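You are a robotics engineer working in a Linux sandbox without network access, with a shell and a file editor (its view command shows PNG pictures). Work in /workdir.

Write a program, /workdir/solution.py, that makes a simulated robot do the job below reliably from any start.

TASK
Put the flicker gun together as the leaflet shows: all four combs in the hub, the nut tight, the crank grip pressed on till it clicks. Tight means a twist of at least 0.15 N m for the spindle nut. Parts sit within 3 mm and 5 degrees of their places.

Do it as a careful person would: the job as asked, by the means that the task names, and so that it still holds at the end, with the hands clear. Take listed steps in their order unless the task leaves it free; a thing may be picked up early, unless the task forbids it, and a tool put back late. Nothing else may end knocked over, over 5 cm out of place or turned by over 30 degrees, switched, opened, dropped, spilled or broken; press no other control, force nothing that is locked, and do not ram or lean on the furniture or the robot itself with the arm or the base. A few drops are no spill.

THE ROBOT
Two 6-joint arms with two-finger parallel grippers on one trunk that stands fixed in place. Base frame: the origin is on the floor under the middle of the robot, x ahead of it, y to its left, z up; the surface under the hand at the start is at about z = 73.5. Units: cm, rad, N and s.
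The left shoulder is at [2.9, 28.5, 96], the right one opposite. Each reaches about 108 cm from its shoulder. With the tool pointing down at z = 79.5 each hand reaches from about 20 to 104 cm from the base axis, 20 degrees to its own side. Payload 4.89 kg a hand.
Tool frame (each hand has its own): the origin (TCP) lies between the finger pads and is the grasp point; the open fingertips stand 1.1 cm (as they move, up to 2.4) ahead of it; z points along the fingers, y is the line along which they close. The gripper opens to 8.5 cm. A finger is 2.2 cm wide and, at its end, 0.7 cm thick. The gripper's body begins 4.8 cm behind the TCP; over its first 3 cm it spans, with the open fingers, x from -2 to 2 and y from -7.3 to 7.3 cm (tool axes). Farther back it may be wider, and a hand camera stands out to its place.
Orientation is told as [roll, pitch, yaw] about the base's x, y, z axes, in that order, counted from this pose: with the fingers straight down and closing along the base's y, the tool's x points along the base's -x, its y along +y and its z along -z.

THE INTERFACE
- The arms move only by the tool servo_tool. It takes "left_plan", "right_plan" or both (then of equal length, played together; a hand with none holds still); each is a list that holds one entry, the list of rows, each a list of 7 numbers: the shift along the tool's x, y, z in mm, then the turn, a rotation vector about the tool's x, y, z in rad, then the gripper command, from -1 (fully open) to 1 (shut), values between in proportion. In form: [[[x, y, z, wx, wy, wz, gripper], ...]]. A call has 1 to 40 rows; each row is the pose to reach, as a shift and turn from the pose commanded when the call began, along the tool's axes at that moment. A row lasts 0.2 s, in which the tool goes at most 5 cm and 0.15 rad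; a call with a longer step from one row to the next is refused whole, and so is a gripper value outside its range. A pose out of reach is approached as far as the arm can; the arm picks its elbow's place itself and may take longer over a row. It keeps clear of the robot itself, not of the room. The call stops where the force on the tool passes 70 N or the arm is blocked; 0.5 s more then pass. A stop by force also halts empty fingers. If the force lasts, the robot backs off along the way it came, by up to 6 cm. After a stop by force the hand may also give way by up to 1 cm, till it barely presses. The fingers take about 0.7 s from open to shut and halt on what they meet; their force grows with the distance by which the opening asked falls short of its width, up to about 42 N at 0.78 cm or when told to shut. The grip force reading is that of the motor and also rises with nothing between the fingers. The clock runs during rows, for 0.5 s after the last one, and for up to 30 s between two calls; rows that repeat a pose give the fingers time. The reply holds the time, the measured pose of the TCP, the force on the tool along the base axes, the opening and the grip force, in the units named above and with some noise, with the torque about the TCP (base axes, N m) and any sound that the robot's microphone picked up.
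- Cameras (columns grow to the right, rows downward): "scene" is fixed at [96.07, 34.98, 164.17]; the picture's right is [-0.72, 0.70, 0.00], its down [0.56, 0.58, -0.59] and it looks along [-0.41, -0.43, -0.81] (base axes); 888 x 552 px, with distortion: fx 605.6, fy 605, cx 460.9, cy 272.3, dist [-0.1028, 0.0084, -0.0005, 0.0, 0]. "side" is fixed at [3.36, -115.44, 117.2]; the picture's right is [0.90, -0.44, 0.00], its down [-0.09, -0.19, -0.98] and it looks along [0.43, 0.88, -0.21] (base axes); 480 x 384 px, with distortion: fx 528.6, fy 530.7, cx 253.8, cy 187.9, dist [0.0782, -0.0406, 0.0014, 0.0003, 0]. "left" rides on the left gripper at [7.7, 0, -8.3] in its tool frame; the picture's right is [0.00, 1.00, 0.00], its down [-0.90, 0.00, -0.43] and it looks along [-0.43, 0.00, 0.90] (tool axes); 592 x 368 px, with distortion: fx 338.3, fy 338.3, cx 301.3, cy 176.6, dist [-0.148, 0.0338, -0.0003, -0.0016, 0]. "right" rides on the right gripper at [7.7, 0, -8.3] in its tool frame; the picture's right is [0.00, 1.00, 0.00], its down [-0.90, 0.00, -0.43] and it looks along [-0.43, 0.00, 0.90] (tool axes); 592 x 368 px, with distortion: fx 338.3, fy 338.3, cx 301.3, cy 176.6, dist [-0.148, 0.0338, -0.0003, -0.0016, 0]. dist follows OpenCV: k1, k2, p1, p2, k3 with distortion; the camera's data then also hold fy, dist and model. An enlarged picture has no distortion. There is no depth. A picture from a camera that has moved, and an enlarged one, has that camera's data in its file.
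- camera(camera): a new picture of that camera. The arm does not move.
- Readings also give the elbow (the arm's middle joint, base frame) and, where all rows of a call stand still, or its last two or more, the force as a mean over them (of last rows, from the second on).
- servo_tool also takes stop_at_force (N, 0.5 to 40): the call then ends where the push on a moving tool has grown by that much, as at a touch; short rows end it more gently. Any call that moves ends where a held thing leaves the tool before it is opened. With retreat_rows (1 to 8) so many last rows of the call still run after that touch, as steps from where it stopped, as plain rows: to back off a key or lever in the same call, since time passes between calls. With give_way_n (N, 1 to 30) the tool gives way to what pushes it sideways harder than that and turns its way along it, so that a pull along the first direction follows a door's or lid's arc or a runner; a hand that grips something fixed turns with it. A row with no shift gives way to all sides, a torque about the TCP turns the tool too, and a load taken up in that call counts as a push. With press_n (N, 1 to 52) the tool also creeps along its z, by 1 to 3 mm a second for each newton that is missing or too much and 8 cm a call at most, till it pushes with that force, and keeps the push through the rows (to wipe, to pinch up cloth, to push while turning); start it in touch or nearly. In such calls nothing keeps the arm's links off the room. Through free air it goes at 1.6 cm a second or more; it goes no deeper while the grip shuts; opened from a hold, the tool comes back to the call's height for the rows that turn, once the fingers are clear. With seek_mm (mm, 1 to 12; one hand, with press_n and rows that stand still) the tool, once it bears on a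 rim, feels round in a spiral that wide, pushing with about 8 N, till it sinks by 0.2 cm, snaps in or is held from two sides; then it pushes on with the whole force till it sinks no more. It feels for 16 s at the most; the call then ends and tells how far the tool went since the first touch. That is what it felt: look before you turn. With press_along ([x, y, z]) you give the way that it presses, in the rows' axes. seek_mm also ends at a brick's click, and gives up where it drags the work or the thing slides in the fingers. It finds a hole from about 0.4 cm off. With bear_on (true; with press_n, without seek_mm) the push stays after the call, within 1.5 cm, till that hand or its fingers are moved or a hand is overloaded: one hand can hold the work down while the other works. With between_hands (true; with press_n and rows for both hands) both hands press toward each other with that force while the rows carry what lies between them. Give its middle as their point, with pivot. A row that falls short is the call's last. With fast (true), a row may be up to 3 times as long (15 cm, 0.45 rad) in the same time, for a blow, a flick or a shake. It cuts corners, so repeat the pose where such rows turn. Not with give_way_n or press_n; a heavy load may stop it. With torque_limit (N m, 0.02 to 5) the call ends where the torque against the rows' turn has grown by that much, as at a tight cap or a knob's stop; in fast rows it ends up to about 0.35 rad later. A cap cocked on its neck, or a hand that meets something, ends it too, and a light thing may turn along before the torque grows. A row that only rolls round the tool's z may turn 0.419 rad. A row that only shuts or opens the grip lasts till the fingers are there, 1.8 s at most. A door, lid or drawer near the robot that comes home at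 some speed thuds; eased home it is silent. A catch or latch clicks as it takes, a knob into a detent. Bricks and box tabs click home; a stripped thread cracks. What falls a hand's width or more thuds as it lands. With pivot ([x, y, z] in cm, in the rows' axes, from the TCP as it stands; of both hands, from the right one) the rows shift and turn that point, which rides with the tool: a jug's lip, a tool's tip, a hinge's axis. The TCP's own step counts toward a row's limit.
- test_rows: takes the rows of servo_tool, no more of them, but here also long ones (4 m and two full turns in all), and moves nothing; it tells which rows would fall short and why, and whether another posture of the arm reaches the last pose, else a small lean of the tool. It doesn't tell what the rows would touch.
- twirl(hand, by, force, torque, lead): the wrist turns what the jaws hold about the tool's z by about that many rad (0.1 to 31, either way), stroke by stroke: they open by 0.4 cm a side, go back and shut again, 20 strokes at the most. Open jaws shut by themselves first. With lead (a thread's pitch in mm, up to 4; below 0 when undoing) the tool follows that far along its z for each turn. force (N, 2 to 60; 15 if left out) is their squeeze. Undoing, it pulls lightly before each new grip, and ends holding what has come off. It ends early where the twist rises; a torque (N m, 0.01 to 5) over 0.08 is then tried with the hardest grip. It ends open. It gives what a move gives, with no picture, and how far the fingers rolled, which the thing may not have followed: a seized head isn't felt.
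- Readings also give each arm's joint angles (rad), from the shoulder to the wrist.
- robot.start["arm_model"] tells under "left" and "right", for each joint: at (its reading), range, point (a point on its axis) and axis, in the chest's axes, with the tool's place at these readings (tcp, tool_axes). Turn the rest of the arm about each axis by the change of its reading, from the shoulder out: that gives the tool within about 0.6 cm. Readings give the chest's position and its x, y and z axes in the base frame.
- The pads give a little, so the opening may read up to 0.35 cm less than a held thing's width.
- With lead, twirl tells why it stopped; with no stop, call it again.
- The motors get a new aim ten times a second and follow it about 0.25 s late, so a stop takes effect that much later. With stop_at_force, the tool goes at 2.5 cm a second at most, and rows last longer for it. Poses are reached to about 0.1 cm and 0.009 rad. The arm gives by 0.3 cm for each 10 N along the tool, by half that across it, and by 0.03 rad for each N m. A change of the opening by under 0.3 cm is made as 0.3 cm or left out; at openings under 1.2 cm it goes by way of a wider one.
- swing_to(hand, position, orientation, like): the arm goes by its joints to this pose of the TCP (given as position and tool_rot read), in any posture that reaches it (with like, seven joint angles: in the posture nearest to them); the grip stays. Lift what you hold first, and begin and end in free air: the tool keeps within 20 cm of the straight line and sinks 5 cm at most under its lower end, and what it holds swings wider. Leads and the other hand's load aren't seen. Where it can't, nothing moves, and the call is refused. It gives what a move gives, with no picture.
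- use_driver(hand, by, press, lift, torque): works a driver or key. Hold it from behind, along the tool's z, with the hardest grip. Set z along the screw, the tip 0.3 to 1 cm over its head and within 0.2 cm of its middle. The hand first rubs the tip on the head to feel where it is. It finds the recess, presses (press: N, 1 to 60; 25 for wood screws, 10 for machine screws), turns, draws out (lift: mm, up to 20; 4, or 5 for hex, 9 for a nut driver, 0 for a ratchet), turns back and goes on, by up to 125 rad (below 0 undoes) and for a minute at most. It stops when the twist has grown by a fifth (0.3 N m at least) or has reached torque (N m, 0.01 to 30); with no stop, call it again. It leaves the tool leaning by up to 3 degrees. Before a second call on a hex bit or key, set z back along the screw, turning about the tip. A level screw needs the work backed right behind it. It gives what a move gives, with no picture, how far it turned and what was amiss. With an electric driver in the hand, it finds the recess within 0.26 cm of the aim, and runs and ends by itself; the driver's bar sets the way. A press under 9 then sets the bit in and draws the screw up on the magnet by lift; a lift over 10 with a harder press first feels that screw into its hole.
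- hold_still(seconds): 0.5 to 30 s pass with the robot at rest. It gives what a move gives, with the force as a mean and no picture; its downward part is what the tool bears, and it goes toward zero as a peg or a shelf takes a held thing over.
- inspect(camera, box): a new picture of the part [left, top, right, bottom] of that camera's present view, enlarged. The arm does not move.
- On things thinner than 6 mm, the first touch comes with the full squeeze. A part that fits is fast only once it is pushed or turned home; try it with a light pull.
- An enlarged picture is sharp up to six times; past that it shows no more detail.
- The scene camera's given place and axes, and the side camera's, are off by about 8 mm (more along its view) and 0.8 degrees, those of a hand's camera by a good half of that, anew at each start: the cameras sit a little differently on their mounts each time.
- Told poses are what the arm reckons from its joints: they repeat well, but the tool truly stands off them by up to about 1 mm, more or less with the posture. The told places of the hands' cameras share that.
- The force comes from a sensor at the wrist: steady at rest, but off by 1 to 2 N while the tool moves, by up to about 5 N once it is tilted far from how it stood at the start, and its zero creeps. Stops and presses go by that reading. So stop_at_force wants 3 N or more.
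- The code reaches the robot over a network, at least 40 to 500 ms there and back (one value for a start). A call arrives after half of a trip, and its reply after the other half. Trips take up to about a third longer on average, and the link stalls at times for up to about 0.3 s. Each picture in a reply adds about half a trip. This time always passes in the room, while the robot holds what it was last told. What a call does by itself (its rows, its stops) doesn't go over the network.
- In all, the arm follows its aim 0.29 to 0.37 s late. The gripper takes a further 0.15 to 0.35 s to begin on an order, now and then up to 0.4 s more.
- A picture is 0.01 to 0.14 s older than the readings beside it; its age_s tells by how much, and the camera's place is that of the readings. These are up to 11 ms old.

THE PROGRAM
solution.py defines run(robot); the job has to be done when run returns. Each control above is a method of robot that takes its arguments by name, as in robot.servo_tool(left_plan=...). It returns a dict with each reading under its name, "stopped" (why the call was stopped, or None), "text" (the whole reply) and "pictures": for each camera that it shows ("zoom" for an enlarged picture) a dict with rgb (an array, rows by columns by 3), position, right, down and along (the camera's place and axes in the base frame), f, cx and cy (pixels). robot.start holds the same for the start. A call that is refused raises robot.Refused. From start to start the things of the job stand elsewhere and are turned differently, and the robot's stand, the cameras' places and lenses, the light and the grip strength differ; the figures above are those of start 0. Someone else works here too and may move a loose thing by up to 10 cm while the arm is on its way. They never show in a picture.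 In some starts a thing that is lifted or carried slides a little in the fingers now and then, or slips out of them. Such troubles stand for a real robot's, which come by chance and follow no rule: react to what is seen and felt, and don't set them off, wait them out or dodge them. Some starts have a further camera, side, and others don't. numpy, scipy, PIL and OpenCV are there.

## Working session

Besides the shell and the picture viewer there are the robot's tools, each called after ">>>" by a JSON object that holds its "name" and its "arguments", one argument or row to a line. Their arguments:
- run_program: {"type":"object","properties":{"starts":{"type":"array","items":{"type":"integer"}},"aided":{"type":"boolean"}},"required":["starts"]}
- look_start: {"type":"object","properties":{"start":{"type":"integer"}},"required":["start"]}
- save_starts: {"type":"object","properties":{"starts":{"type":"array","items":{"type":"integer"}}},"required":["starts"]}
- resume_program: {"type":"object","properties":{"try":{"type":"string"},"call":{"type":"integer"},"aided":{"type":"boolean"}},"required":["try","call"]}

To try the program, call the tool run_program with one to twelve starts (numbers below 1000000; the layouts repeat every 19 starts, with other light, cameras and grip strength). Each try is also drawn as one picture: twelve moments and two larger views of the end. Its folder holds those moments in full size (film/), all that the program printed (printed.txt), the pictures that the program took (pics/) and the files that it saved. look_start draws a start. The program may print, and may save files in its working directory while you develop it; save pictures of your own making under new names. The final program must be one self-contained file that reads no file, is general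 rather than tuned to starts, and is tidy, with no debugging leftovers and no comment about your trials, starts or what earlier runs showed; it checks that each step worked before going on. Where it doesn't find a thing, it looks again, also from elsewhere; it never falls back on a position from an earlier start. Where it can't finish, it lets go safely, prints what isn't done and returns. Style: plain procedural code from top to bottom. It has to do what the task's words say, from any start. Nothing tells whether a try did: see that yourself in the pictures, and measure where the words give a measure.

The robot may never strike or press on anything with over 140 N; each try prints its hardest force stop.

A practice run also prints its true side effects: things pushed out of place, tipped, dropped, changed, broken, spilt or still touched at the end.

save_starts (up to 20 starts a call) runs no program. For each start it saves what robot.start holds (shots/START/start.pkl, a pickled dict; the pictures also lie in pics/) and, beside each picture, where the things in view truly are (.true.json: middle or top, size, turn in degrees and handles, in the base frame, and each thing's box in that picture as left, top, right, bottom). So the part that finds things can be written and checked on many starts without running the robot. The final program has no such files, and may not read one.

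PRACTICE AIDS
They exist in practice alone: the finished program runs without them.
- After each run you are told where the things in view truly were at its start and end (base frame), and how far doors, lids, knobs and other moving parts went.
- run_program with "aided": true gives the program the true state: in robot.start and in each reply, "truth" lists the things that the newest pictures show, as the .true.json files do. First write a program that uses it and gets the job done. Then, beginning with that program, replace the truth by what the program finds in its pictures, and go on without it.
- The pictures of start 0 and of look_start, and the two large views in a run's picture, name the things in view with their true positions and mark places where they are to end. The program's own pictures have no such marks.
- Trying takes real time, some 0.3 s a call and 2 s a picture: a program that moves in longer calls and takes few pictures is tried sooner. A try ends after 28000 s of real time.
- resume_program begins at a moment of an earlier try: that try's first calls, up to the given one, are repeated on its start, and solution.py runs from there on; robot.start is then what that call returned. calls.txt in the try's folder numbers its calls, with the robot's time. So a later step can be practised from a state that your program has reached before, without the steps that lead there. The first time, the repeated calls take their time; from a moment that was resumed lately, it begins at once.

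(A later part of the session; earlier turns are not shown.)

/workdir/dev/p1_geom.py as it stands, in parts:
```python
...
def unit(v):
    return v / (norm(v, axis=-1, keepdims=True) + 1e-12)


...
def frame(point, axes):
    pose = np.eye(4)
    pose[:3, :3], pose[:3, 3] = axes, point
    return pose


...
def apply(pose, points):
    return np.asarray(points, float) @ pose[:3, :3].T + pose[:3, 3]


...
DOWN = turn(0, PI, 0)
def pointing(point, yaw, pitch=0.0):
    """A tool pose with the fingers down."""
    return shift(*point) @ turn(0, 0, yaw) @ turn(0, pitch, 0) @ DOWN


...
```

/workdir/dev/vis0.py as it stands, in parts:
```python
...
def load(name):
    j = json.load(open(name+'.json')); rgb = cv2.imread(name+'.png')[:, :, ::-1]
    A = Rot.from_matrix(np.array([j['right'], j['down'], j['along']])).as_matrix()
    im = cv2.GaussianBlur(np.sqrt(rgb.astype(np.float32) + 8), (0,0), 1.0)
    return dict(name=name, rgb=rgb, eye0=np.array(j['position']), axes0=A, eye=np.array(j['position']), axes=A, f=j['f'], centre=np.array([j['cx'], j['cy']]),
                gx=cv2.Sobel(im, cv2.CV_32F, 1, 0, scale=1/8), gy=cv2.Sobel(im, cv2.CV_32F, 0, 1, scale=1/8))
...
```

```bash
cd /workdir; cat dev/dbg.py dev/t1lib.py dev/t1.py dev/t2.py dev/t3.py; cut -c1-400 runs/008_start1/printed.txt | tail -60
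```

```text
import pickle, time
DBG = {'n': 0}
def fmt(T):
    return '%s lean %s head %.1f' % (T[:3, 3].round(3), np.degrees(lean_of(T[:3, 2]))[:2].round(2), np.degrees(heading(T)))
def log(*a): print('[%.0f]' % state['reply']['t'], *a)
def drawn(view, *items):
    im = np.ascontiguousarray(view['rgb'][:, :, ::-1])
    for model, pose in items:
        for u, v in visible_edges(MODELS[model] if isinstance(model, str) else model, pose, view)[1]:
            cv2.circle(im, (int(u*16), int(v*16)), 12, (0, 255, 0), -1, cv2.LINE_AA, 4)
    return im
def snap(tag, view, *items):
    DBG['n'] += 1
    name = 'v%03d_%s' % (DBG['n'], tag)
    cv2.imwrite(name + '.png', drawn(view, *items))
    keep = {k: v for k, v in view.items() if isinstance(k, str) and k not in ('gx', 'gy')}
    pickle.dump((keep, [(m if isinstance(m, str) else None, p) for m, p in items]), open(name + '.pkl', 'wb'))
def true_things():
    t = state['reply'].get('truth') or state['robot'].start['truth']
    return t['things'] if isinstance(t, dict) else t
def status(hand, tag):
    r = state['reply']
    log(tag, r[hand+'_position'], r[hand+'_tool_rot'], 'F', r[hand+'_ft_force'], 'M', r[hand+'_wrist_torque'], 'w', r[hand+'_width'], r[hand+'_grip_force'],
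        [l for l in r['text'].split('\n') if not l.startswith(('left', 'right', 'chest', 't:'))])
def park(h): travel(h, pointing([45, 48*SIDE[h], 108], 0))
def locate(h, name, guess, grasp, opening, up=7):
    set_opening(h, opening)
    travel(h, shift(0,0,up) @ guess @ grasp)
    v = look(h, points_of(name, guess), 1.2)
    T, s = match(MODELS[name], [guess], [v], 0.6); log(name, fmt(T), s); snap(name, v, (name, T))
    return T
def take(h, name, T, grasp):
    goal = T @ grasp
    move(h, shift(0,0,3) @ goal); settle(h, shift(0,0,3) @ goal, within=0.05)
    move(h, goal, 0.4, stop_at_force=6); status(h, 'down')
    set_opening(h, 0); status(h, 'shut')
    state[h]['held'] = (name, inv(tool_pose(h)) @ T)
    move(h, shift(0,0,3) @ tool_pose(h), 1.0); status(h, 'lift')
def inhand(h):
    name, g = state[h]['held']
    v = look(h, points_of(name, tool_pose(h) @ g), 0.6)
    T, s = match(MODELS[name], [v['tool'] @ g], [v], 0.3, np.array([.05,.05,.05,.3,.3,.3]))
    g2 = inv(v['tool']) @ T
    log('in hand', name, fmt(DOWN @ g2), 'was', fmt(DOWN @ g), s); snap('held_'+name, v, (name, T))
    state[h]['held'] = (name, g2); return g2
def put(h, name, place, entry, opening, extra=()):
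    drum = state[h]['drum']; g = state[h]['held'][1]
    travel(h, shift(0,0,max(entry+1, 14.5-place[2,3])) @ drum @ place @ inv(g))
    g = inhand(h)
    v = look(h, points_of('drum', drum), 0.5)
    blockers = moved_hulls(MODELS[name]['hulls'], v['tool'] @ g)
    model = joined(MODELS['drum'], *extra)
    if name != 'cover':
        drum2 = refine(model, drum, [v], LEVEL*[1,1,.1,.2,.2,.1], (6,4,3,2), blockers); log('drum', fmt(drum2), support(model, drum2, v, blockers)); snap('drum', v, (model, drum2)); drum = drum2
    goal = drum @ place @ inv(g)
    move(h, shift(0,0,entry+0.4) @ goal); settle(h, shift(0,0,entry+0.25) @ goal, g[:3,3])
    def where(tag): status(h, '%s %s' % (tag, (inv(drum @ place) @ tool_pose(h) @ g)[:3,3].round(2)))
    where('aligned')
    r = move(h, shift(0,0,entry-0.5) @ goal, 0.06, stop_at_force=4); where('entry')
    if r['stopped']:
        follow(h, [tool_pose(h)]*2, press_n=8, seek_mm=3); where('seek')
    if entry > 1.5:
        move(h, shift(0,0,0.5) @ goal, 0.3, stop_at_force=10); where('slide')
    move(h, shift(0,0,-0.4) @ goal, 0.06, stop_at_force=5); where('seat')
    if opening:
        set_opening(h, opening); state[h]['held'] = None; where('open')
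        move(h, shift(0,0,8) @ tool_pose(h), 1.5)
def park(h): travel(h, pointing([45, 48*SIDE[h], 108], 0))
def locate(h, name, guess, grasp, opening, up=7):
    set_opening(h, opening)
    travel(h, shift(0,0,up) @ guess @ grasp)
    v = look(h, points_of(name, guess), 1.2)
    T, s = match(MODELS[name], [guess], [v], 0.6); log(name, fmt(T), s); snap(name, v, (name, T))
    return T
def take(h, name, T, grasp):
    goal = T @ grasp
    move(h, shift(0,0,3) @ goal); settle(h, shift(0,0,3) @ goal, within=0.05)
    move(h, goal, 0.4, stop_at_force=6); status(h, 'down')
    set_opening(h, 0); status(h, 'shut')
    state[h]['held'] = (name, inv(tool_pose(h)) @ T)
    move(h, shift(0,0,3) @ tool_pose(h), 1.0); status(h, 'lift')
def inhand(h):
    name, g = state[h]['held']
    v = look(h, points_of(name, tool_pose(h) @ g), 0.6)
    T, s = match(MODELS[name], [v['tool'] @ g], [v], 0.3, np.array([.05,.05,.05,.3,.3,.3]))
    g2 = inv(v['tool']) @ T
    log('in hand', name, fmt(DOWN @ g2), 'was', fmt(DOWN @ g), s); snap('held_'+name, v, (name, T))
    state[h]['held'] = (name, g2); return g2
def put(h, name, place, entry, opening, extra=()):
    drum = state[h]['drum']; g = state[h]['held'][1]
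    travel(h, shift(0,0,max(entry+1, 14.5-place[2,3])) @ drum @ place @ inv(g))
    g = inhand(h)
    v = look(h, points_of('drum', drum), 0.5)
    blockers = moved_hulls(MODELS[name]['hulls'], v['tool'] @ g)
    model = joined(MODELS['drum'], *extra)
    if name != 'cover':
        drum2 = refine(model, drum, [v], LEVEL*[1,1,.1,.2,.2,.1], (6,4,3,2), blockers); log('drum', fmt(drum2), support(model, drum2, v, blockers)); snap('drum', v, (model, drum2)); drum = drum2
    goal = drum @ place @ inv(g)
    move(h, shift(0,0,entry+0.4) @ goal); settle(h, shift(0,0,entry+0.25) @ goal, g[:3,3])
    def where(tag): status(h, '%s %s' % (tag, (inv(drum @ place) @ tool_pose(h) @ g)[:3,3].round(2)))
    where('aligned')
    r = move(h, shift(0,0,entry-0.5) @ goal, 0.06, stop_at_force=4); where('entry')
    if r['stopped']:
        follow(h, [tool_pose(h)]*2, press_n=8, seek_mm=3); where('seek')
    if entry > 1.5:
        move(h, shift(0,0,0.5) @ goal, 0.3, stop_at_force=10); where('slide')
    move(h, shift(0,0,-0.4) @ goal, 0.06, stop_at_force=5); where('seat')
    if opening:
        set_opening(h, opening); state[h]['held'] = None; where('open')
        move(h, shift(0,0,8) @ tool_pose(h), 1.5)
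def run(robot):
    begin(robot)
    tr = {}
    for t in true_things(): tr.setdefault(t['name'], []).append(t)
    def guess(n, i=0, d=(0,0,0)):
        t = tr[n][i]; return shift(*t['centre']) @ turn(0,0,np.radians(t['yaw'])) @ shift(*d)
    drum = shift(tr['gun drum'][0]['centre'][0]+1.6, tr['gun drum'][0]['centre'][1]+2.6, 74.4)
    h = 'right'; park('left')
    log(calibrate(h, drum), fmt(state[h]['drum']), (inv(CAMERA) @ state[h]['mount'])[:3,3].round(3), np.degrees(rotvec(inv(CAMERA) @ state[h]['mount'])).round(2))
    hub = guess('slotted hub', 0, (0,0,-4.2)); hub = hub @ turn(0,0,wrap(heading(hub), PI/2)-heading(hub))
    grasp = pointing([0,0,8.7], 0)
    T = locate(h, 'hub', hub, grasp, 6.6); take(h, 'hub', T, grasp)
    put(h, 'hub', shift(0,0,0.3), 12.0, 6.2)
    extra = [moved(MODELS['hub'], shift(0,0,0.3))]
    for i, a in enumerate((0, PI/2, PI, -PI/2)):
        grasp = pointing([2.4,0,8.4], 0)
        T = locate(h, 'comb', guess('spring comb', i, (-2.25,0,-4.1)), grasp, 2.0); take(h, 'comb', T, grasp)
        put(h, 'comb', turn(0,0,a) @ shift(SLOT_RADIUS,0,0.3), 8.4, 1.4, extra)
    grasp = pointing([0,0,8.4], 0)
    T = locate(h, 'roller', guess('flick roller', 0, (0,0,-4.2)), grasp, 3.2); take(h, 'roller', T, grasp)
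    put(h, 'roller', shift(*ROLLER_PIN,0.3) @ turn(0,0,-PI/2), 9.7, 2.8, extra)
    travel(h, viewpoint(apply(drum,[0,0,8]), 24, 0, 0.1)); snap('end', look(h, points_of('drum', drum)))
    log([t for t in true_things()])
def brief(): log([(t['name'][-6:], t['centre'], t['yaw'], t['tilt']) for t in true_things() if 'comb' not in t['name']])
def run(robot):
    begin(robot)
    def T0(p, yaw, d): return shift(*p) @ turn(0,0,np.radians(yaw)) @ shift(*d)
    drum = shift(65.4,-4.1,74.4)
    set_opening('right', 8.52); park('right'); h='left'
    log(calibrate(h, drum), fmt(state[h]['drum']), (inv(CAMERA) @ state[h]['mount'])[:3,3].round(3), np.degrees(rotvec(inv(CAMERA) @ state[h]['mount'])).round(2))
    grasp = pointing([0,0,2.95], PI/2)
    T = locate(h, 'cover', T0([70.4,22.1,76.0], -78+90, (1.55,0,-0.85)), grasp, 5.2, 12); take(h, 'cover', T, grasp)
    put(h, 'cover', shift(0,0,8.9), 3.4, 4.6); brief()
    grasp = pointing([0,0,2.75], 0)
    T = locate(h, 'crank', T0([50.0,22.1,76.3], 111, (-2.95,0,-1.1)), grasp, 4.4); take(h, 'crank', T, grasp)
    put(h, 'crank', shift(0,0,10.6), 1.7, 4.0); brief()
    nut = T0([48.4,33,75.2], 0, (0,0,-0.8))
    set_opening(h, 8.52)
    travel(h, viewpoint(nut[:3,3]+[0,0,.8], 26, -PI/2-0.4, 1.25)); snap('nutside', look(h, points_of('nut', nut), 0.8), ('nut', nut))
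    grasp = pointing([0,0,2.85], 0)
    T = locate(h, 'nut', nut, grasp, 4.2); T = T @ turn(0,0,-heading(T)); take(h, 'nut', T, grasp)
    g = state[h]['held'][1]; drum = state[h]['drum']
    travel(h, drum @ shift(0,0,15) @ inv(g)); g = inhand(h)
    goal = drum @ shift(0,0,13.5) @ inv(g)
    settle(h, shift(0,0,0.3) @ goal, g[:3,3])
    move(h, shift(0,0,-1.2) @ goal, 0.06, stop_at_force=4); status(h, 'touch %s' % (inv(drum) @ tool_pose(h) @ g)[:3,3].round(2))
    for k in range(4):
        r = call('twirl', hand=h, by=12, force=20, lead=1.0, torque=0.25); status(h, 'twirl %s' % (inv(drum) @ tool_pose(h) @ g)[:3,3].round(2)); 
        snap('tw', look(h, apply(drum,[0,0,13]), 3)); brief()
    state[h]['held'] = None
    travel(h, viewpoint(apply(drum,[0,0,11]), 24, 0.5, 1.0)); snap('end', look(h, points_of('drum', drum))); brief()
def brief(): log([(t['name'][-6:], t['centre'], t['yaw'], t['tilt']) for t in true_things() if t['name'] in ('crank','crank grip','gun drum')])
def run(robot):
    begin(robot)
    drum = shift(65.4,-4.1,74.4); h='right'
    set_opening('left', 8.52); park('left')
    state[h].update(drum=shift(65.41,-4.12,74.35), mount=CAMERA @ shift(0.154,-0.316,-0.585) @ turn(*np.radians([0.46,0.29,0.3])))
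    c = np.array([51.5,-42.3,75.8])
    guesses = [shift(*c) @ turn(0,0,a) @ turn(0,np.radians(82),0) @ shift(0,0,-2.45) for a in np.arange(24)*PI/12]
    views=[]
    for yaw in (0, 1.4):
        travel(h, viewpoint(c, 20, yaw, 0.4)); views.append(look(h, c, 3.5))
    t=time.process_time(); T, s = match(MODELS['grip'], guesses, views, 1.0); log(fmt(T), s, time.process_time()-t)
    for v in views: snap('grip', v, ('grip', T))
    a = T[:3,2]; az = np.arctan2(a[1], a[0])
    travel(h, viewpoint(T[:3,3], 20, az, 0.9)); snap('hole', look(h, c, 3.0), ('grip', T))
    G = apply(T, [0,0,3.9])
    goal = pointing(G, az+PI, 0.52) @ shift(0,0,0.85-fingertip(3.1))
    print(robot.test_rows(right_plan=rows_for(h, tool_pose(h), path(h, tool_pose(h), goal, 20, 0.5))))
    print(robot.test_rows(right_plan=rows_for(h, tool_pose(h), path(h, tool_pose(h), pointing([120,-40,90],0,0.5), 20, 0.5))))
    set_opening(h, 4.8)
    travel(h, goal @ shift(0,0,-5)); settle(h, goal @ shift(0,0,-4), within=0.05)
    move(h, goal, 0.3, stop_at_force=6); status(h, 'down'); set_opening(h, 0); status(h, 'shut')
    g = inv(tool_pose(h)) @ T; state[h]['held'] = ('grip', g)
    move(h, shift(0,0,3) @ tool_pose(h), 1.0); g = inhand(h)
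    up = inv(g); up = turn(0,0,0.2-heading(up @ DOWN)) @ up
    goal = shift(54,-28,74.4) @ up
    travel(h, shift(0,0,2) @ goal); status(h, 'over'); g = inhand(h); brief()
    set_opening('left', 8.52); travel('left', viewpoint(np.array([50,-28,82.]), 42, -PI/2, 1.3)); snap('side', look('left', [48,-28,84], 14)); park('left')
    up = inv(g); up = turn(0,0,0.2-heading(up @ DOWN)) @ up
    goal = shift(54,-28,74.4) @ up
    move(h, shift(0,0,0.5) @ goal); move(h, shift(0,0,-0.5) @ goal, 0.06, stop_at_force=3); status(h, 'set %s' % fmt(tool_pose(h) @ g))
    set_opening(h, 4.6); state[h]['held'] = None
    move(h, tool_pose(h) @ shift(0,0,-5), 1.0)
    grasp = pointing([0,0,5.4], 0)
    T = locate(h, 'grip', shift(54,-28,74.4), grasp, 4.6); T = T @ turn(0,0,-heading(T)); brief(); take(h, 'grip', T, grasp)
    g = state[h]['held'][1]; drum = state[h]['drum']; crank = drum @ shift(0,0,10.6)
    travel(h, crank @ shift(6.2+1.0,0,4.5) @ inv(g)); g = inhand(h)
    v = look(h, points_of('crank', crank), 1); crank = refine(MODELS['crank'], crank, [v], LEVEL*[1,1,.1,.2,.2,.01]); log('crank', fmt(crank)); snap('crank', v, ('crank', crank))
    goal = crank @ shift(6.2,0,1.0) @ inv(g)
    move(h, shift(0,0,2) @ goal); settle(h, shift(0,0,1.5) @ goal, g[:3,3])
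    def where(tag): status(h, '%s %s' % (tag, (inv(crank @ shift(6.2,0,1)) @ tool_pose(h) @ g)[:3,3].round(2)))
    move(h, shift(0,0,-.5) @ goal, 0.06, stop_at_force=4); where('touch')
    for f in (10, 20, 30, 40, 50):
        r = follow(h, [tool_pose(h)]*6, press_n=f); where('press %d' % f); brief()
        if 'click' in r['text']: print(r); break
    move(h, shift(0,0,0.3) @ tool_pose(h), 0.04, stop_at_force=4); where('pull')
    set_opening(h, 4.6); state[h]['held'] = None; move(h, shift(0,0,6) @ tool_pose(h))
    travel(h, viewpoint(apply(drum,[3,0,13]), 24, 1.5, 1.1)); snap('end', look(h, apply(drum,[3,0,13]), 6)); brief()
[599] [ 49.734 -40.597  75.481] lean [58.23 58.85] head -54.6 0.5543968560875268 0.13489404399999994
{'stopped': None, 'text': 'right hand would fall short: row 7 (row 7: joint 6 at its end (1 is at the shoulder); short by 0.2 cm and 0.628 rad; another posture of the arm reaches the last pose)', 'right hand would fall short': 'row 7 (row 7: joint 6 at its end (1 is at the shoulder); short by 0.2 cm and 0.628 rad; another posture of the arm reaches the last pose)', 'truth': [{'name': 'slotted hub'
{'stopped': None, 'text': 'right hand would fall short: row 3, 4 (row 3: joint 3 at its end (1 is at the shoulder); short by 9.5 cm and 0.157 rad; no clear posture reaches the last pose from here)', 'right hand would fall short': 'row 3, 4 (row 3: joint 3 at its end (1 is at the shoulder); short by 9.5 cm and 0.157 rad; no clear posture reaches the last pose from here)', 'truth': [{'name': 'slotte
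[619] down [51.96, -42.78, 77.35] [0.0, 0.516, 2.366] F [0.1, -0.2, 0.3] M [0.04, 0.04, -0.03] w 4.85 0.2 []
[621] shut [51.96, -42.78, 77.35] [0.0, 0.516, 2.366] F [0.2, -0.4, 0.6] M [0.06, 0.07, -0.02] w 3.07 37.2 []
[623] in hand grip [ 3.615 -0.083 -0.033] lean [  -2.42 -112.14] head 168.6 was [ 3.634 -0.    -0.088] lean [  -0.55 -112.36] head 169.6 0.7180177688727233
Traceback (most recent call last):
  File "solution.py", line 685, in run
    travel(h, shift(0,0,2) @ goal); status(h, 'over'); g = inhand(h); brief()
    ~~~~~~^^^^^^^^^^^^^^^^^^^^^^^^
  File "solution.py", line 501, in travel
    raise Trouble(f"the {hand} arm stopped {miss:.1f} cm short of its goal: {reply['stopped']}")
<run_path>.Trouble: the right arm stopped 8.8 cm short of its goal: stopped in row 40 (right hand): the arm was blocked; the commanded pose is now the measured one
```

View /workdir/runs/008_start1/film.png

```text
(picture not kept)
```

```bash
cd /workdir; ls runs/008_start1 runs/008_start1/film; tail -25 runs/008_start1/calls.txt | cut -c1-300; python3 - <<'E'
import pickle, json
s=pickle.load(open('shots/1/start.pkl','rb'))
print(s.keys()); print(json.dumps(s['arm_model'])[:3000])
E
```

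```text
runs/008_start1:
calls.txt
film
film.png
pics
printed.txt
solution.py
v001_grip.pkl
v001_grip.png
v002_grip.pkl
v002_grip.png
v003_hole.pkl
v003_hole.png
v004_held_grip.pkl
v004_held_grip.png

runs/008_start1/film:
00_268s.png
01_283s.png
02_298s.png
03_334s.png
04_352s.png
05_374s.png
06_397s.png
07_447s.png
08_499s.png
09_585s.png
10_619s.png
11_632s.png
231 579.9 s twirl
232 580.0 s inspect
233 585.4 s servo_tool
234 585.4 s inspect
235 585.5 s camera
236 585.6 s camera
237 587.3 s servo_tool
238 592.0 s servo_tool
239 594.8 s servo_tool
240 594.8 s inspect
241 598.8 s servo_tool
242 598.8 s inspect
243 604.7 s servo_tool
244 604.8 s inspect
245 604.9 s test_rows
246 605.0 s test_rows
247 606.5 s servo_tool
248 612.4 s servo_tool
249 614.5 s servo_tool
250 615.4 s servo_tool
251 618.9 s servo_tool
252 621.1 s servo_tool
253 622.6 s servo_tool
254 622.6 s inspect
255 631.5 s servo_tool
dict_keys(['stopped', 'text', 't', 'left_position', 'left_tool_rot', 'left_ft_force', 'left_wrist_torque', 'left_width', 'left_grip_force', 'left_joint angles', 'left_elbow', 'right_position', 'right_tool_rot', 'right_ft_force', 'right_wrist_torque', 'right_width', 'right_grip_force', 'right_joint angles', 'right_elbow', 'chest position', 'chest axes', 'pictures', 'arm_model'])
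{"left": {"at": [0.2248, 0.05742, 0.0, 1.5797, 1.63729, 1.57045, 0.22515], "range": [[-2.96706, 2.96706], [-1.65806, 1.95477], [0.0, 0.0], [0.03491, 2.86234], [-1.15192, 4.76475], [-2.96706, 2.96706], [-3.05433, 3.05433]], "point": [[6.0, 42.0, 0.0], [2.93, 28.55, 0.0], [2.93, 28.55, 0.0], [8.22, 40.77, 42.43], [46.35, 32.06, 39.83], [43.52, 19.68, 39.83], [53.27, 17.45, 29.83]], "axis": [[0.0, 0.0, -1.0], [0.2228, 0.9749, 0.0], [0.0, 0.0, 0.0], [0.2228, 0.9749, 0.0], [-0.2228, -0.9749, 0.0], [0.9749, -0.2228, 0.0], [0.0, 0.0003, 1.0]], "slides": [false, false, false, false, false, false, false], "tcp": [53.27, 17.44, 15.62], "tool_axes": [[-1.0, -0.0005, 0.0], [-0.0005, 1.0, -0.0003], [0.0, -0.0003, -1.0]]}, "right": {"at": [-0.05271, 0.24714, 0.0, 1.39312, 1.63921, 1.57097, -0.05219], "range": [[-2.96706, 2.96706], [-1.65806, 1.95477], [0.0, 0.0], [0.03491, 2.86234], [-1.15192, 4.76475], [-2.96706, 2.96706], [-3.05433, 3.05433]], "point": [[6.0, -42.0, 0.0], [6.73, -28.22, 0.0], [6.73, -28.22, 0.0], [16.42, -41.85, 41.21], [55.47, -43.91, 38.48], [56.14, -31.23, 38.48], [66.12, -31.76, 28.47]], "axis": [[0.0, 0.0, 1.0], [0.0527, 0.9986, 0.0], [0.0, 0.0, 0.0], [0.0527, 0.9986, 0.0], [-0.0527, -0.9986, 0.0], [-0.9986, 0.0527, 0.0012], [-0.0012, -0.0001, -1.0]], "slides": [false, false, false, false, false, false, false], "tcp": [66.1, -31.76, 14.26], "tool_axes": [[-1.0, 0.0006, 0.0012], [0.0006, 1.0, -0.0001], [-0.0012, -0.0001, -1.0]]}}
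```

```bash
cd /workdir; cat > tmp/reach.py <<'E'
import pickle, json, glob, sys
exec(open('dev/p1_geom.py').read())
SIDE={'left':1,'right':-1}
def wrist(hand, tool):
    c = apply(tool,[0,0,-24.2]); d = c-[6,42*SIDE[hand],96]
    b = np.arctan2(d[1],d[0]) + SIDE[hand]*np.arcsin(min(13.4/np.hypot(*d[:2]),1))
    n = np.array([-np.sin(b),np.cos(b),0]); u = unit(np.cross(tool[:3,2], n))
    w = d-10*u; 
    return norm(w-n*(w@n)), np.arctan2(u@tool[:3,1], -u@tool[:3,0]), (c-10*u)[2], u
for s in range(19):
    st=pickle.load(open(f'shots/{s}/start.pkl','rb'))
    T={}
    for f in glob.glob(f'shots/{s}/pics/*.true.json')+glob.glob(f'shots/{s}/*.true.json'):
        j=json.load(open(f)); j=j['things'] if isinstance(j,dict) else j
        for t in j: T[t['name']]=t
    if s==0: print(T.keys(), T['gun drum'])
    d=np.array(T['gun drum']['centre'])+[1.6,2.6,0]; d[2]=74.4
    def r(h,p): return '%.0f'%wrist(h,pointing(d+p,0))[0]
    def P(n): return np.round(T[n]['centre'][:2]).astype(int).tolist()+[T[n]['tilt']] if n in T else None
    print(s, np.round(st['chest position'],1), np.round(st['arm_model']['right']['point'][0],1), d[:2].round(1), 'hubentry', r('right',[0,0,23]), r('left',[0,0,23]), 'comb', r('right',[3.9,0,23]), r('left',[3.9,0,23]),'pin', r('right',[6.2,0,20]), r('left',[6.2,0,20]), 'hub',P('slotted hub'),'grip',P('crank grip'), 'cover',P('drum cover') or P('cover'), 'crank', P('crank'), 'nut', P('spindle nut'))
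    if s<3:
        for h in SIDE:
            tool=frame(st[h+'_position'],Rotation.from_euler('xyz',st[h+'_tool_rot']).as_matrix())@DOWN
            q=st[h+'_joint angles']; print('   ',h,wrist(h,tool), q, np.sqrt(42.5**2+39.2**2+2*42.5*39.2*np.cos(q[3])))
E
python3 tmp/reach.py
```

```text
dict_keys(['slotted hub', 'spring comb', 'flick roller', 'side cover', 'crank', 'spindle nut', 'crank grip', 'gun drum', 'flicker gun work board']) {'name': 'gun drum', 'centre': [63.9, -6.6, 81.1], 'size': [20.8, 18.8, 13.5], 'yaw': -90.0, 'tilt': 0, 'foot_top_z': [74.4, 87.9], 'box': [32, 100, 205, 268]}
0 [-0. -0. 96.] [  6. -42.   0.] [65.5 -4. ] hubentry 65 69 comb 68 72 pin 69 73 hub [44, -16, 0] grip [57, -22, 82] cover None crank [46, 12, 18] nut [49, 22, 0]
    left (np.float64(54.56107608246042), np.float64(-0.22525227443750862), np.float64(131.3904568571723), array([ 0.97473584, -0.22335227,  0.00194947])) [0.225, 0.07, 0.0, 1.681, 1.751, 1.571, 0.225] 54.556706019617465
    right (np.float64(51.08690357228274), np.float64(-0.01529250489758549), np.float64(127.46000000000001), array([ 9.99883072e-01, -1.52919089e-02,  1.22450360e-16])) [-0.016, 0.061, 0.0, 1.792, 1.855, 1.571, -0.016] 51.106119507397615
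1 [ 0.  0. 96.] [  6. -42.   0.] [65.5 -4. ] hubentry 65 69 comb 68 72 pin 69 73 hub [49, -17, 0] grip [52, -42, 82] cover None crank [50, 22, 0] nut [48, 33, 0]
    left (np.float64(57.5585113859234), np.float64(-0.22508637319483998), np.float64(135.82), array([ 9.74774833e-01, -2.23190557e-01,  1.19375488e-16])) [0.225, 0.058, 0.0, 1.58, 1.637, 1.571, 0.225] 57.55192259019964
    right (np.float64(62.72169535539252), np.float64(-0.053125002502702315), np.float64(134.47992337067973), array([ 0.9985872 , -0.05310002, -0.00199718])) [-0.052, 0.248, 0.0, 1.393, 1.639, 1.571, -0.052] 62.70718528922678
2 [-0. -0. 96.] [  6. -42.   0.] [65.5 11. ] hubentry 73 61 comb 76 65 pin 77 65 hub [59, -12, 0] grip [45, -28, 97] cover None crank [49, 49, 0] nut [54, 25, 0]
    left (np.float64(56.0746751338417), np.float64(-0.02460832221851376), np.float64(132.75994553129718), array([ 0.99974244, -0.0226064 , -0.00199939])) [0.023, 0.082, 0.0, 1.632, 1.714, 1.571, 0.024] 56.02755263243967
    right (np.float64(55.95548304679398), np.float64(0.17851957216348555), np.float64(135.60640014502013), array([9.84107655e-01, 1.77572513e-01, 3.55145500e-04])) [0.18, 0.01, 0.0, 1.634, 1.644, 1.569, 0.18] 55.96816544635217
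3 [-0. -0. 96.] [  6. -42.   0.] [65.5  1. ] hubentry 67 66 comb 70 69 pin 71 70 hub [41, -9, 0] grip [55, -46, 70] cover None crank [55, 38, 0] nut [33, 15, 0]
4 [ 0.  0. 96.] [  6. -42.   0.] [80.5 11. ] hubentry 84 74 comb 88 78 pin 89 79 hub [70, -8, 0] grip [68, -27, 82] cover None crank [66, 36, 14] nut [72, 24, 0]
5 [-0.  0. 96.] [  6. -42.   0.] [75.5 -4. ] hubentry 73 77 comb 76 80 pin 77 81 hub [64, -26, 0] grip [57, -43, 75] cover None crank [66, 17, 0] nut [42, 6, 0]
6 [-0.  0. 96.] [  6. -42.   0.] [75.5  1. ] hubentry 75 74 comb 78 77 pin 79 78 hub [68, -24, 0] grip [65, -42, 82] cover None crank [57, 36, 0] nut [67, 29, 0]
7 [ 0. -0. 96.] [  6. -42.   0.] [70.5  6. ] hubentry 74 68 comb 77 71 pin 78 72 hub [54, -33, 0] grip [55, -6, 82] cover None crank [56, 32, 0] nut [39, 26, 0]
8 [-0.  0. 96.] [  6. -42.   0.] [75.5 -4. ] hubentry 73 77 comb 76 80 pin 77 81 hub [60, -48, 0] grip [60, -15, 82] cover None crank [55, 23, 0] nut [66, 11, 0]
9 [ 0.  0. 96.] [  6. -42.   0.] [70.5 11. ] hubentry 77 66 comb 80 69 pin 81 70 hub [46, -31, 90] grip [59, -7, 82] cover None crank [52, 39, 13] nut [61, 27, 0]
10 [-0. -0. 96.] [  6. -42.   0.] [70.5  1. ] hubentry 71 70 comb 74 73 pin 75 74 hub [47, -7, 0] grip [59, -25, 82] cover None crank [58, 25, 23] nut [48, 19, 0]
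11 [ 0.  0. 96.] [  6. -42.   0.] [65.5  1. ] hubentry 67 66 comb 70 69 pin 71 70 hub [40, -10, 0] grip [62, -56, 81] cover None crank [50, 36, 0] nut [51, 6, 0]
12 [-0.  0. 96.] [  6. -42.   0.] [65.5 -4. ] hubentry 65 69 comb 68 72 pin 69 73 hub [52, -26, 0] grip [56, -56, 80] cover None crank [43, 12, 0] nut [49, 23, 0]
13 [ 0.  0. 96.] [  6. -42.   0.] [75.5  6. ] hubentry 78 72 comb 81 75 pin 82 76 hub [66, -46, 90] grip [63, -33, 82] cover None crank [56, 32, 9] nut [63, 30, 0]
14 [-0. -0. 96.] [  6. -42.   0.] [75.5 -9. ] hubentry 71 79 comb 74 82 pin 75 83 hub [50, -19, 90] grip [58, -50, 82] cover None crank [55, 22, 9] nut [62, 13, 0]
15 [-0.  0. 96.] [  6. -42.   0.] [80.5 -9. ] hubentry 75 83 comb 78 86 pin 79 87 hub [71, -29, 0] grip [63, -50, 82] cover None crank [67, 20, 0] nut [66, 29, 0]
16 [-0. -0. 96.] [  6. -42.   0.] [65.5 -4. ] hubentry 65 69 comb 68 72 pin 69 73 hub [50, -3, 0] grip [50, -41, 82] cover None crank [53, 34, 0] nut [33, 21, 0]
17 [-0.  0. 96.] [  6. -42.   0.] [65.5 11. ] hubentry 73 61 comb 76 65 pin 77 65 hub [54, -33, 0] grip [59, -26, 82] cover None crank [51, 49, 0] nut [46, 7, 43]
18 [ 0.  0. 96.] [  6. -42.   0.] [75.5 11. ] hubentry 81 70 comb 84 73 pin 85 74 hub [51, 6, 0] grip [63, -8, 82] cover None crank [60, 31, 0] nut [62, 2, 0]
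```

```bash
cd /workdir; ls shots/4 shots/4/pics 2>/dev/null | head -20; ls pics | head; cat dev/mos.py; python3 - <<'E'
import pickle, cv2, numpy as np
ims=[]
for s in (4,9,13,17):
    st=pickle.load(open(f'shots/{s}/start.pkl','rb'))
    ims.append(np.hstack([st['pictures'][h]['rgb'] for h in ('left','right')]))
cv2.imwrite('tmp/m.png', np.vstack(ims)[:,:,::-1])
E
```

```text
shots/4:
pics
start.pkl

shots/4/pics:
000_left.json
000_left.png
000_left.true.json
000_right.json
000_right.png
000_right.true.json
000_scene.json
000_scene.png
000_scene.true.json
000_side.json
000_side.png
000_side.true.json
import sys, cv2, numpy as np
out, cols, sc = sys.argv[1], int(sys.argv[2]), float(sys.argv[3])
ims=[]
for f in sys.argv[4:]:
    im=cv2.imread(f)
    if im is None: print('missing',f); continue
    im=cv2.resize(im,None,fx=sc,fy=sc,interpolation=cv2.INTER_CUBIC if sc>1 else cv2.INTER_AREA)
    cv2.putText(im,f.split('/')[-1][:-4] if 'runs' not in f else f.split('/')[1][:3]+' '+f.split('/')[-1][:-4],(4,16),0,0.55,(0,255,255),1)
    ims.append(im)
H=max(i.shape[0] for i in ims); W=max(i.shape[1] for i in ims)
ims=[cv2.copyMakeBorder(i,0,H-i.shape[0],0,W-i.shape[1],0) for i in ims]
while len(ims)%cols: ims.append(ims[0]*0)
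cv2.imwrite(out,np.vstack([np.hstack(ims[i:i+cols]) for i in range(0,len(ims),cols)]))
```

View /workdir/tmp/m.png

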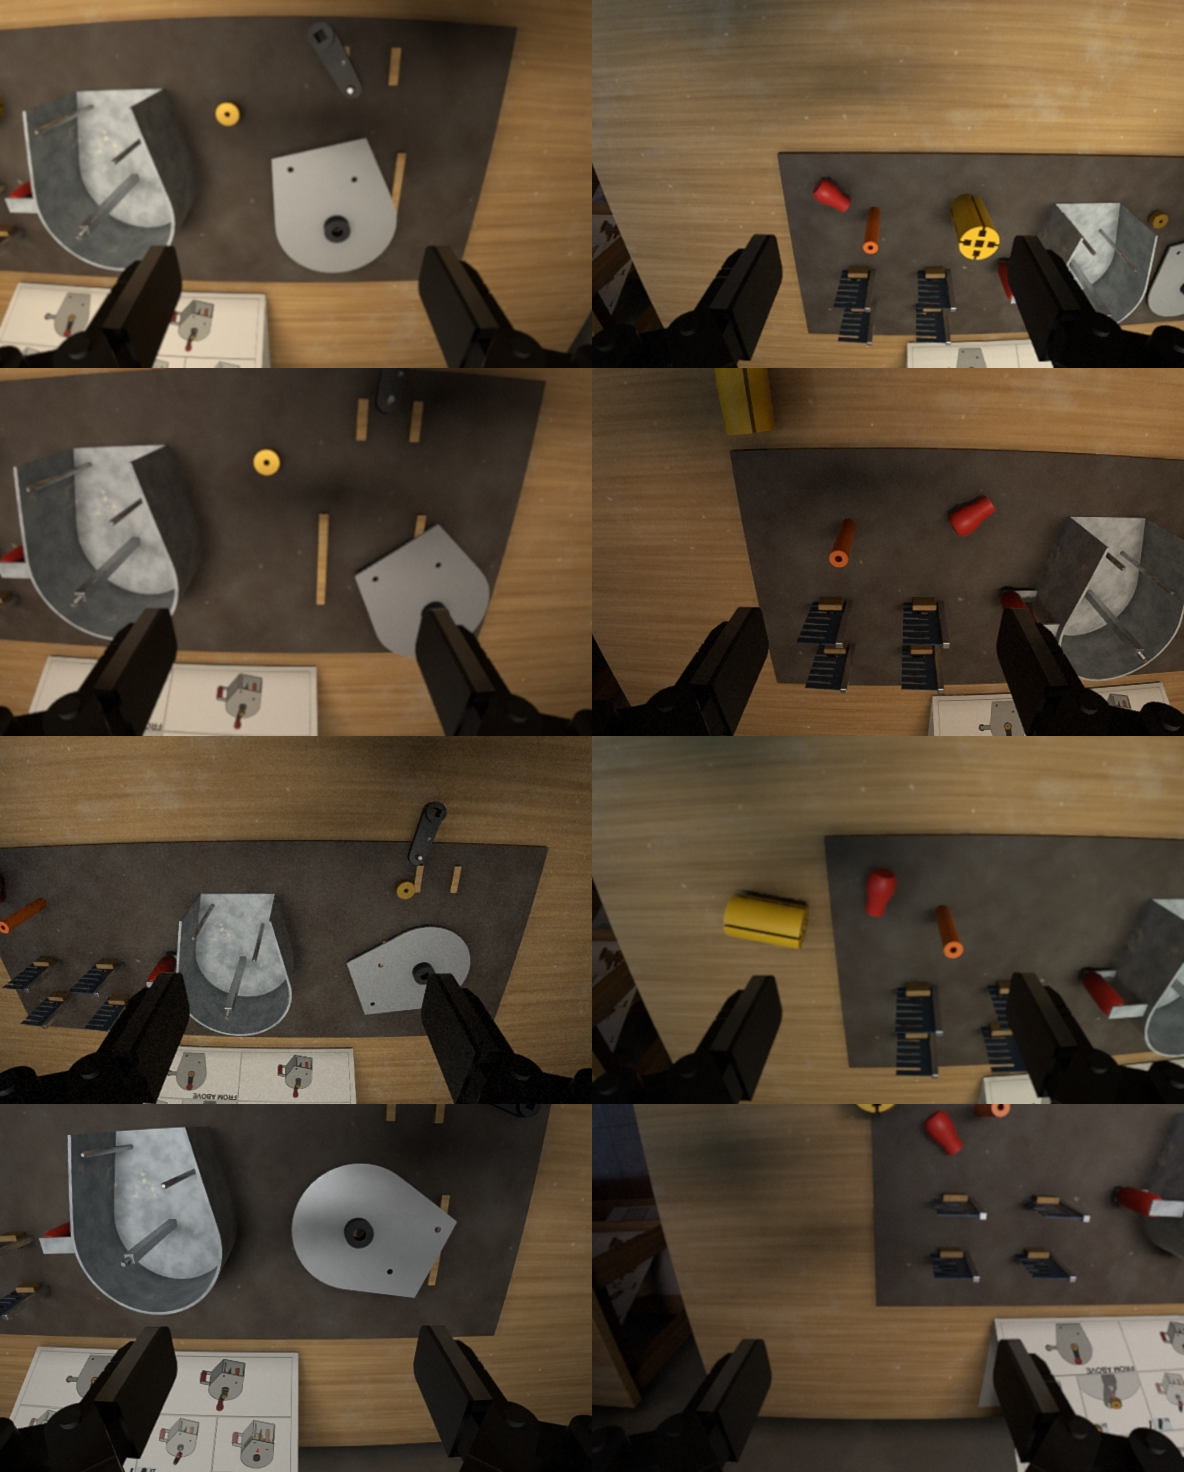

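```bash
cd /workdir; grep -E "aligned|entry|slide|seat|open|in hand|drum" runs/006_start1/printed.txt | cut -c1-230 | head -48; grep -E "aligned|entry|slide|seat|open|in hand|twirl|touch" runs/007_start1/printed.txt | cut -c1-330; python3 dev/mos.py tmp/m.png 2 1 runs/008_start1/v00[1-4]*.png
```

```text
[35] in hand hub [ 1.000e-03 -2.400e-02 -8.761e+00] lean [-0.1  -0.24] head 0.2 was [ 0.013 -0.069 -8.715] lean [-0.19 -0.3 ] head 0.0 0.7738367606128707
[35] drum [65.509 -4.073 74.323] lean [-0.  0.] head -0.2 0.8874281395373895
[41] aligned [ 0.05 -0.05 12.28] [65.57, -4.13, 95.66] [0.004, 0.001, -0.005] F [0.1, -0.4, -0.5] M [0.06, 0.01, 0.0] w 4.97 36.7 None []
[44] entry [-1.00e-02  3.00e-02  1.15e+01] [65.51, -4.05, 94.88] [0.004, 0.001, -0.005] F [-0.6, 0.3, -0.4] M [-0.04, -0.09, 0.01] w 4.97 36.3 None []
[52] slide [-0.03 -0.08  0.52] [65.53, -4.11, 83.9] [-0.002, 0.006, -0.005] F [-0.5, -0.1, -0.5] M [0.03, -0.1, 0.01] w 4.97 36.8 None []
[56] seat [-0.03 -0.05 -0.03] [65.54, -4.1, 83.35] [0.0, 0.007, -0.005] F [0.4, 0.0, 1.1] M [0.04, 0.09, 0.04] w 4.97 36.8 stopped in row 15 (right hand): the force on the tool changed by as much as was asked; the commanded pose n
[57] open [-0.03 -0.05 -0.03] [65.54, -4.1, 83.35] [0.0, 0.007, -0.005] F [0.3, 0.1, 0.5] M [-0.01, 0.03, 0.03] w 6.19 0.0 None []
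[76] in hand comb [-2.279 -0.009 -8.585] lean [-0.18 -1.12] head -1.4 was [-2.393e+00  8.000e-03 -8.398e+00] lean [0.05 0.02] head -0.1 0.6389418445420616
[76] drum [65.487 -4.115 74.314] lean [-0.  0.] head -0.2 0.7915116920044108
[82] aligned [-0.05  0.    8.6 ] [69.37, -4.05, 91.76] [-0.002, 0.016, 0.017] F [0.0, 0.8, 0.1] M [-0.1, -0.03, 0.0] w 0.19 30.3 None []
[85] entry [-0.02  0.02  7.96] [69.46, -4.09, 91.1] [0.005, 0.023, 0.017] F [0.5, 0.4, -0.3] M [-0.05, 0.05, 0.01] w 0.19 30.9 None []
[91] slide [-0.    0.02  0.48] [69.48, -4.05, 83.62] [0.003, 0.023, 0.026] F [0.2, -0.4, 0.2] M [0.06, 0.0, 0.0] w 0.19 30.5 None []
[94] seat [ 0.06 -0.01 -0.04] [69.48, -4.12, 83.12] [0.005, 0.016, 0.021] F [0.6, -0.3, 0.6] M [0.03, 0.04, 0.02] w 0.19 29.8 stopped in row 15 (right hand): the force on the tool changed by as much as was asked; the commanded pos
[96] open [ 0.05 -0.01 -0.05] [69.47, -4.12, 83.11] [0.005, 0.016, 0.021] F [0.5, -0.6, -0.1] M [0.06, 0.05, 0.01] w 1.39 0.0 None []
[118] in hand comb [-2.448  0.039 -8.374] lean [ 0.4  -1.14] head -0.6 was [-2.448 -0.02  -8.372] lean [0.05 0.15] head 0.3 0.625310821280981
[118] drum [65.43  -4.121 74.343] lean [-0.  0.] head -0.3 0.7463782854529646
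[124] aligned [0.07 0.01 8.65] [65.36, 0.08, 91.62] [-0.011, 0.019, 1.576] F [0.4, 0.0, -0.4] M [0.02, 0.04, 0.0] w 0.19 30.4 None []
[127] entry [-0.03 -0.04  7.91] [65.41, -0.02, 90.88] [-0.011, 0.019, 1.576] F [0.7, 0.4, -0.3] M [-0.06, 0.07, 0.0] w 0.19 30.8 None []
[133] slide [-0.03  0.01  0.44] [65.36, -0.02, 83.41] [-0.011, 0.019, 1.576] F [0.3, -1.0, 0.9] M [0.09, 0.03, 0.01] w 0.19 30.9 None []
[136] seat [-0.03  0.05  0.08] [65.4, -0.01, 83.04] [-0.002, 0.021, 1.576] F [-0.2, 0.1, 0.9] M [-0.04, -0.05, 0.01] w 0.19 30.9 stopped in row 14 (right hand): the force on the tool changed by as much as was asked; the commanded 
[137] open [-0.03  0.05  0.08] [65.4, -0.01, 83.04] [-0.002, 0.021, 1.576] F [-0.1, 0.4, 0.1] M [-0.04, -0.02, 0.0] w 1.39 0.1 None []
[164] in hand comb [-2.442  0.024 -8.479] lean [0.31 0.5 ] head 0.9 was [-2.415  0.013 -8.404] lean [0.07 0.06] head 0.4 0.5050716170026998
[164] drum [65.422 -4.17  74.352] lean [-0.  0.] head -0.2 0.8162849124339442
[168] aligned [0.01 0.01 8.64] [61.48, -4.13, 91.78] [-0.002, -0.004, 3.126] F [-0.3, 0.0, -0.5] M [0.01, -0.06, 0.01] w 0.19 30.4 None []
[171] entry [0.04 0.01 7.98] [61.5, -4.15, 91.13] [-0.006, -0.009, 3.119] F [-0.2, 0.5, 0.2] M [-0.06, -0.07, 0.01] w 0.19 30.9 None []
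[176] slide [-0.06 -0.04  0.49] [61.6, -4.1, 83.64] [-0.006, -0.009, 3.119] F [0.2, 0.1, 0.4] M [-0.03, -0.04, 0.02] w 0.19 30.7 None []
[179] seat [-0.02  0.01  0.19] [61.56, -4.15, 83.34] [-0.006, -0.009, 3.119] F [0.5, 0.3, 1.6] M [-0.05, -0.02, 0.02] w 0.19 30.6 stopped in row 10 (right hand): the force on the tool changed by as much as was asked; the commanded
[180] open [-0.02  0.    0.18] [61.56, -4.15, 83.33] [-0.005, -0.009, 3.127] F [0.1, 0.0, 1.0] M [0.0, 0.01, 0.0] w 1.39 0.0 None []
[204] in hand comb [-2.309 -0.011 -8.348] lean [-0.02 -1.17] head -0.8 was [-2.393 -0.028 -8.404] lean [-0.15 -0.16] head 0.2 0.6181257875009087
[204] drum [65.413 -4.169 74.319] lean [-0.  0.] head -0.1 0.83822823232159
[210] aligned [ 0.03 -0.    8.74] [65.41, -8.16, 91.67] [0.005, 0.016, -1.557] F [0.1, -0.3, -0.5] M [0.05, 0.01, -0.01] w 0.19 30.6 None []
[213] entry [-0.01 -0.06  7.88] [65.41, -8.16, 90.8] [-0.002, 0.021, -1.557] F [-0.3, -0.1, 0.3] M [0.01, -0.11, -0.01] w 0.19 30.4 None []
[219] slide [-0.12 -0.    0.54] [65.47, -8.05, 83.46] [-0.002, 0.021, -1.557] F [0.6, 4.6, 2.9] M [-0.11, 0.03, -0.03] w 0.19 30.5 None []
[222] seat [-0.08 -0.05  0.21] [65.42, -8.09, 83.13] [-0.002, 0.021, -1.558] F [0.9, 1.1, 1.2] M [-0.03, 0.05, -0.02] w 0.19 30.0 stopped in row 12 (right hand): the force on the tool changed by as much as was asked; the commanded
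[224] open [ 0.06 -0.02  0.2 ] [65.45, -8.23, 83.12] [-0.002, 0.021, -1.558] F [0.6, -0.1, 0.7] M [0.01, 0.08, 0.0] w 1.39 0.1 None []
[242] in hand roller [-0.049 -0.072 -8.546] lean [-0.54  0.59] head 0.1 was [-0.022 -0.023 -8.373] lean [-0.18 -0.04] head 0.1 0.6762223978493307
[242] drum [65.407 -4.169 74.355] lean [-0.  0.] head -0.1 0.7437654101664358
[248] aligned [0.02 0.04 9.92] [59.33, -0.77, 93.12] [0.012, -0.007, -1.578] F [0.6, 0.6, 0.4] M [-0.1, 0.09, -0.01] w 1.8 37.1 None []
[251] entry [ 0.06 -0.02  9.21] [59.32, -0.75, 92.41] [0.007, -0.014, -1.578] F [0.3, 0.0, 0.2] M [0.02, 0.02, 0.01] w 1.8 36.7 None []
[258] slide [-0.   0.   0.5] [59.32, -0.71, 83.7] [0.009, -0.011, -1.571] F [1.0, -0.4, 0.8] M [0.05, 0.14, 0.01] w 1.8 36.7 None []
[261] seat [-0.03 -0.02 -0.05] [59.3, -0.68, 83.15] [0.009, -0.011, -1.571] F [1.0, -0.5, 1.5] M [0.08, 0.13, 0.01] w 1.8 36.8 stopped in row 15 (right hand): the force on the tool changed by as much as was asked; the commanded po
[262] open [-0.03 -0.02 -0.05] [59.3, -0.68, 83.15] [0.009, -0.011, -1.571] F [0.6, -0.3, 1.2] M [0.07, 0.08, 0.0] w 2.76 0.0 None []
[268] [{'name': 'slotted hub', 'centre': [65.5, -4.1, 78.9], 'size': [4.9, 4.9, 8.4], 'yaw': 91.0, 'tilt': 0, 'foot_top_z': [74.7, 83.1]}, {'name': 'spring comb', 'centre': [69.3, -4.1, 78.9], 'size': [5.3, 0.8, 8.4], 'yaw': 1.0, 
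[316] in hand cover [ 0.085 -0.029 -2.947] lean [-0.27 -0.1 ] head -89.7 was [ 0.01  -0.086 -2.935] lean [-0.25 -0.15] head -89.7 0.8743089250654082
[322] aligned [ 0.06 -0.03  3.66] [65.44, -4.27, 89.92] [0.004, 0.004, 1.569] F [0.3, -1.5, -2.2] M [0.2, 0.0, 0.0] w 3.41 36.6 []
[325] entry [-0.02  0.02  2.93] [65.38, -4.24, 89.19] [0.009, -0.002, 1.569] F [-0.1, -0.9, -1.4] M [0.12, -0.05, 0.0] w 3.41 37.0 []
[327] slide [0.   0.04 0.52] [65.38, -4.21, 86.78] [0.003, 0.0, 1.562] F [0.4, -0.6, -1.6] M [0.08, 0.02, 0.0] w 3.41 36.9 []
[331] seat [-0.01 -0.01 -0.01] [65.37, -4.26, 86.25] [0.005, 0.0, 1.562] F [0.6, -0.9, -1.5] M [0.14, -0.04, 0.02] w 3.41 36.7 ["stopped in row 15 (left hand): the force on the tool changed by as much as was asked; the commanded pose now lies on the row's line, as far along as the tool got"]
[332] open [-0.02 -0.02  0.01] [65.36, -4.27, 86.27] [0.003, 0.0, 1.562] F [0.1, -0.9, 0.4] M [0.12, 0.01, 0.01] w 4.63 0.0 []
[350] in hand crank [ 0.137 -0.013 -2.841] lean [ 0.38 -0.44] head -1.1 was [ 0.014 -0.011 -2.753] lean [ 0.05 -0.2 ] head -0.1 0.5634022139188447
[356] aligned [-0.02 -0.02  1.93] [65.24, -4.28, 90.06] [-0.002, 0.009, 0.017] F [0.2, -0.7, -0.8] M [0.1, 0.05, 0.0] w 2.59 37.0 []
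[360] entry [-0.05  0.03  1.27] [65.19, -4.22, 89.4] [-0.005, 0.002, 0.018] F [0.3, 0.0, -0.3] M [0.09, 0.02, 0.0] w 2.59 36.4 []
[361] slide [0.09 0.14 1.14] [65.34, -4.11, 89.27] [-0.005, 0.005, 0.011] F [2.0, 1.0, -2.1] M [0.19, -0.03, 0.01] w 2.59 37.0 ["stopped in row 3 (left hand): the force on the tool changed by as much as was asked; the commanded pose now lies on the row's line, as far along as the tool got"]
[364] seat [0.07 0.12 0.65] [65.32, -4.13, 88.78] [-0.005, 0.003, 0.014] F [1.4, 1.4, -2.5] M [0.18, -0.09, 0.02] w 2.59 36.6 ["stopped in row 13 (left hand): the force on the tool changed by as much as was asked; the commanded pose now lies on the row's line, as far along as the tool got"]
[365] open [-0.06 -0.07  0.75] [65.2, -4.3, 88.88] [-0.012, 0.009, 0.014] F [0.6, -0.7, -0.4] M [0.09, 0.09, -0.02] w 4.01 0.0 []
[397] in hand nut [ 0.059 -0.006 -2.921] lean [ 0.34 -0.  ] head -0.1 was [ 0.038 -0.005 -2.905] lean [-0.01 -0.31] head -0.1 0.6527130905684835
[405] touch [1.000e-02 5.000e-02 1.308e+01] [65.36, -4.09, 90.41] [-0.007, 0.004, 0.002] F [-0.3, 0.9, -1.1] M [0.09, 0.0, -0.02] w 2.59 36.8 ["stopped in row 13 (left hand): the force on the tool changed by as much as was asked; the commanded pose now lies on the row's line, as far along as the tool got"]
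[447] twirl [1.000e-02 6.000e-02 1.292e+01] [65.5, -4.11, 90.25] [-0.016, -0.004, -2.573] F [0.2, -1.0, 0.1] M [0.13, 0.02, -0.01] w 3.91 0.0 ['fingers rolled: 12.008', 'strokes: 5']
[499] twirl [ 3.000e-02 -1.000e-02  1.279e+01] [65.47, -4.17, 90.12] [-0.01, 0.01, -2.007] F [-0.1, -0.3, 0.0] M [0.02, -0.03, -0.02] w 3.79 0.1 ['fingers rolled: 12.008', 'strokes: 5']
[552] twirl [ 0.04  0.04 12.7 ] [65.46, -4.12, 90.03] [-0.004, 0.019, -1.445] F [0.3, -0.6, -1.0] M [0.07, 0.03, -0.01] w 3.79 0.0 ['fingers rolled: 12.008', 'strokes: 5']
[580] twirl [ 0.03  0.08 12.67] [65.46, -4.09, 90.0] [-0.009, 0.019, -1.862] F [0.7, -0.5, -0.1] M [0.06, 0.08, -0.01] w 3.84 0.1 ['fingers rolled: 4.119', 'strokes: 4', 'stopped: the twist at the wrist rose to the torque asked for']
```

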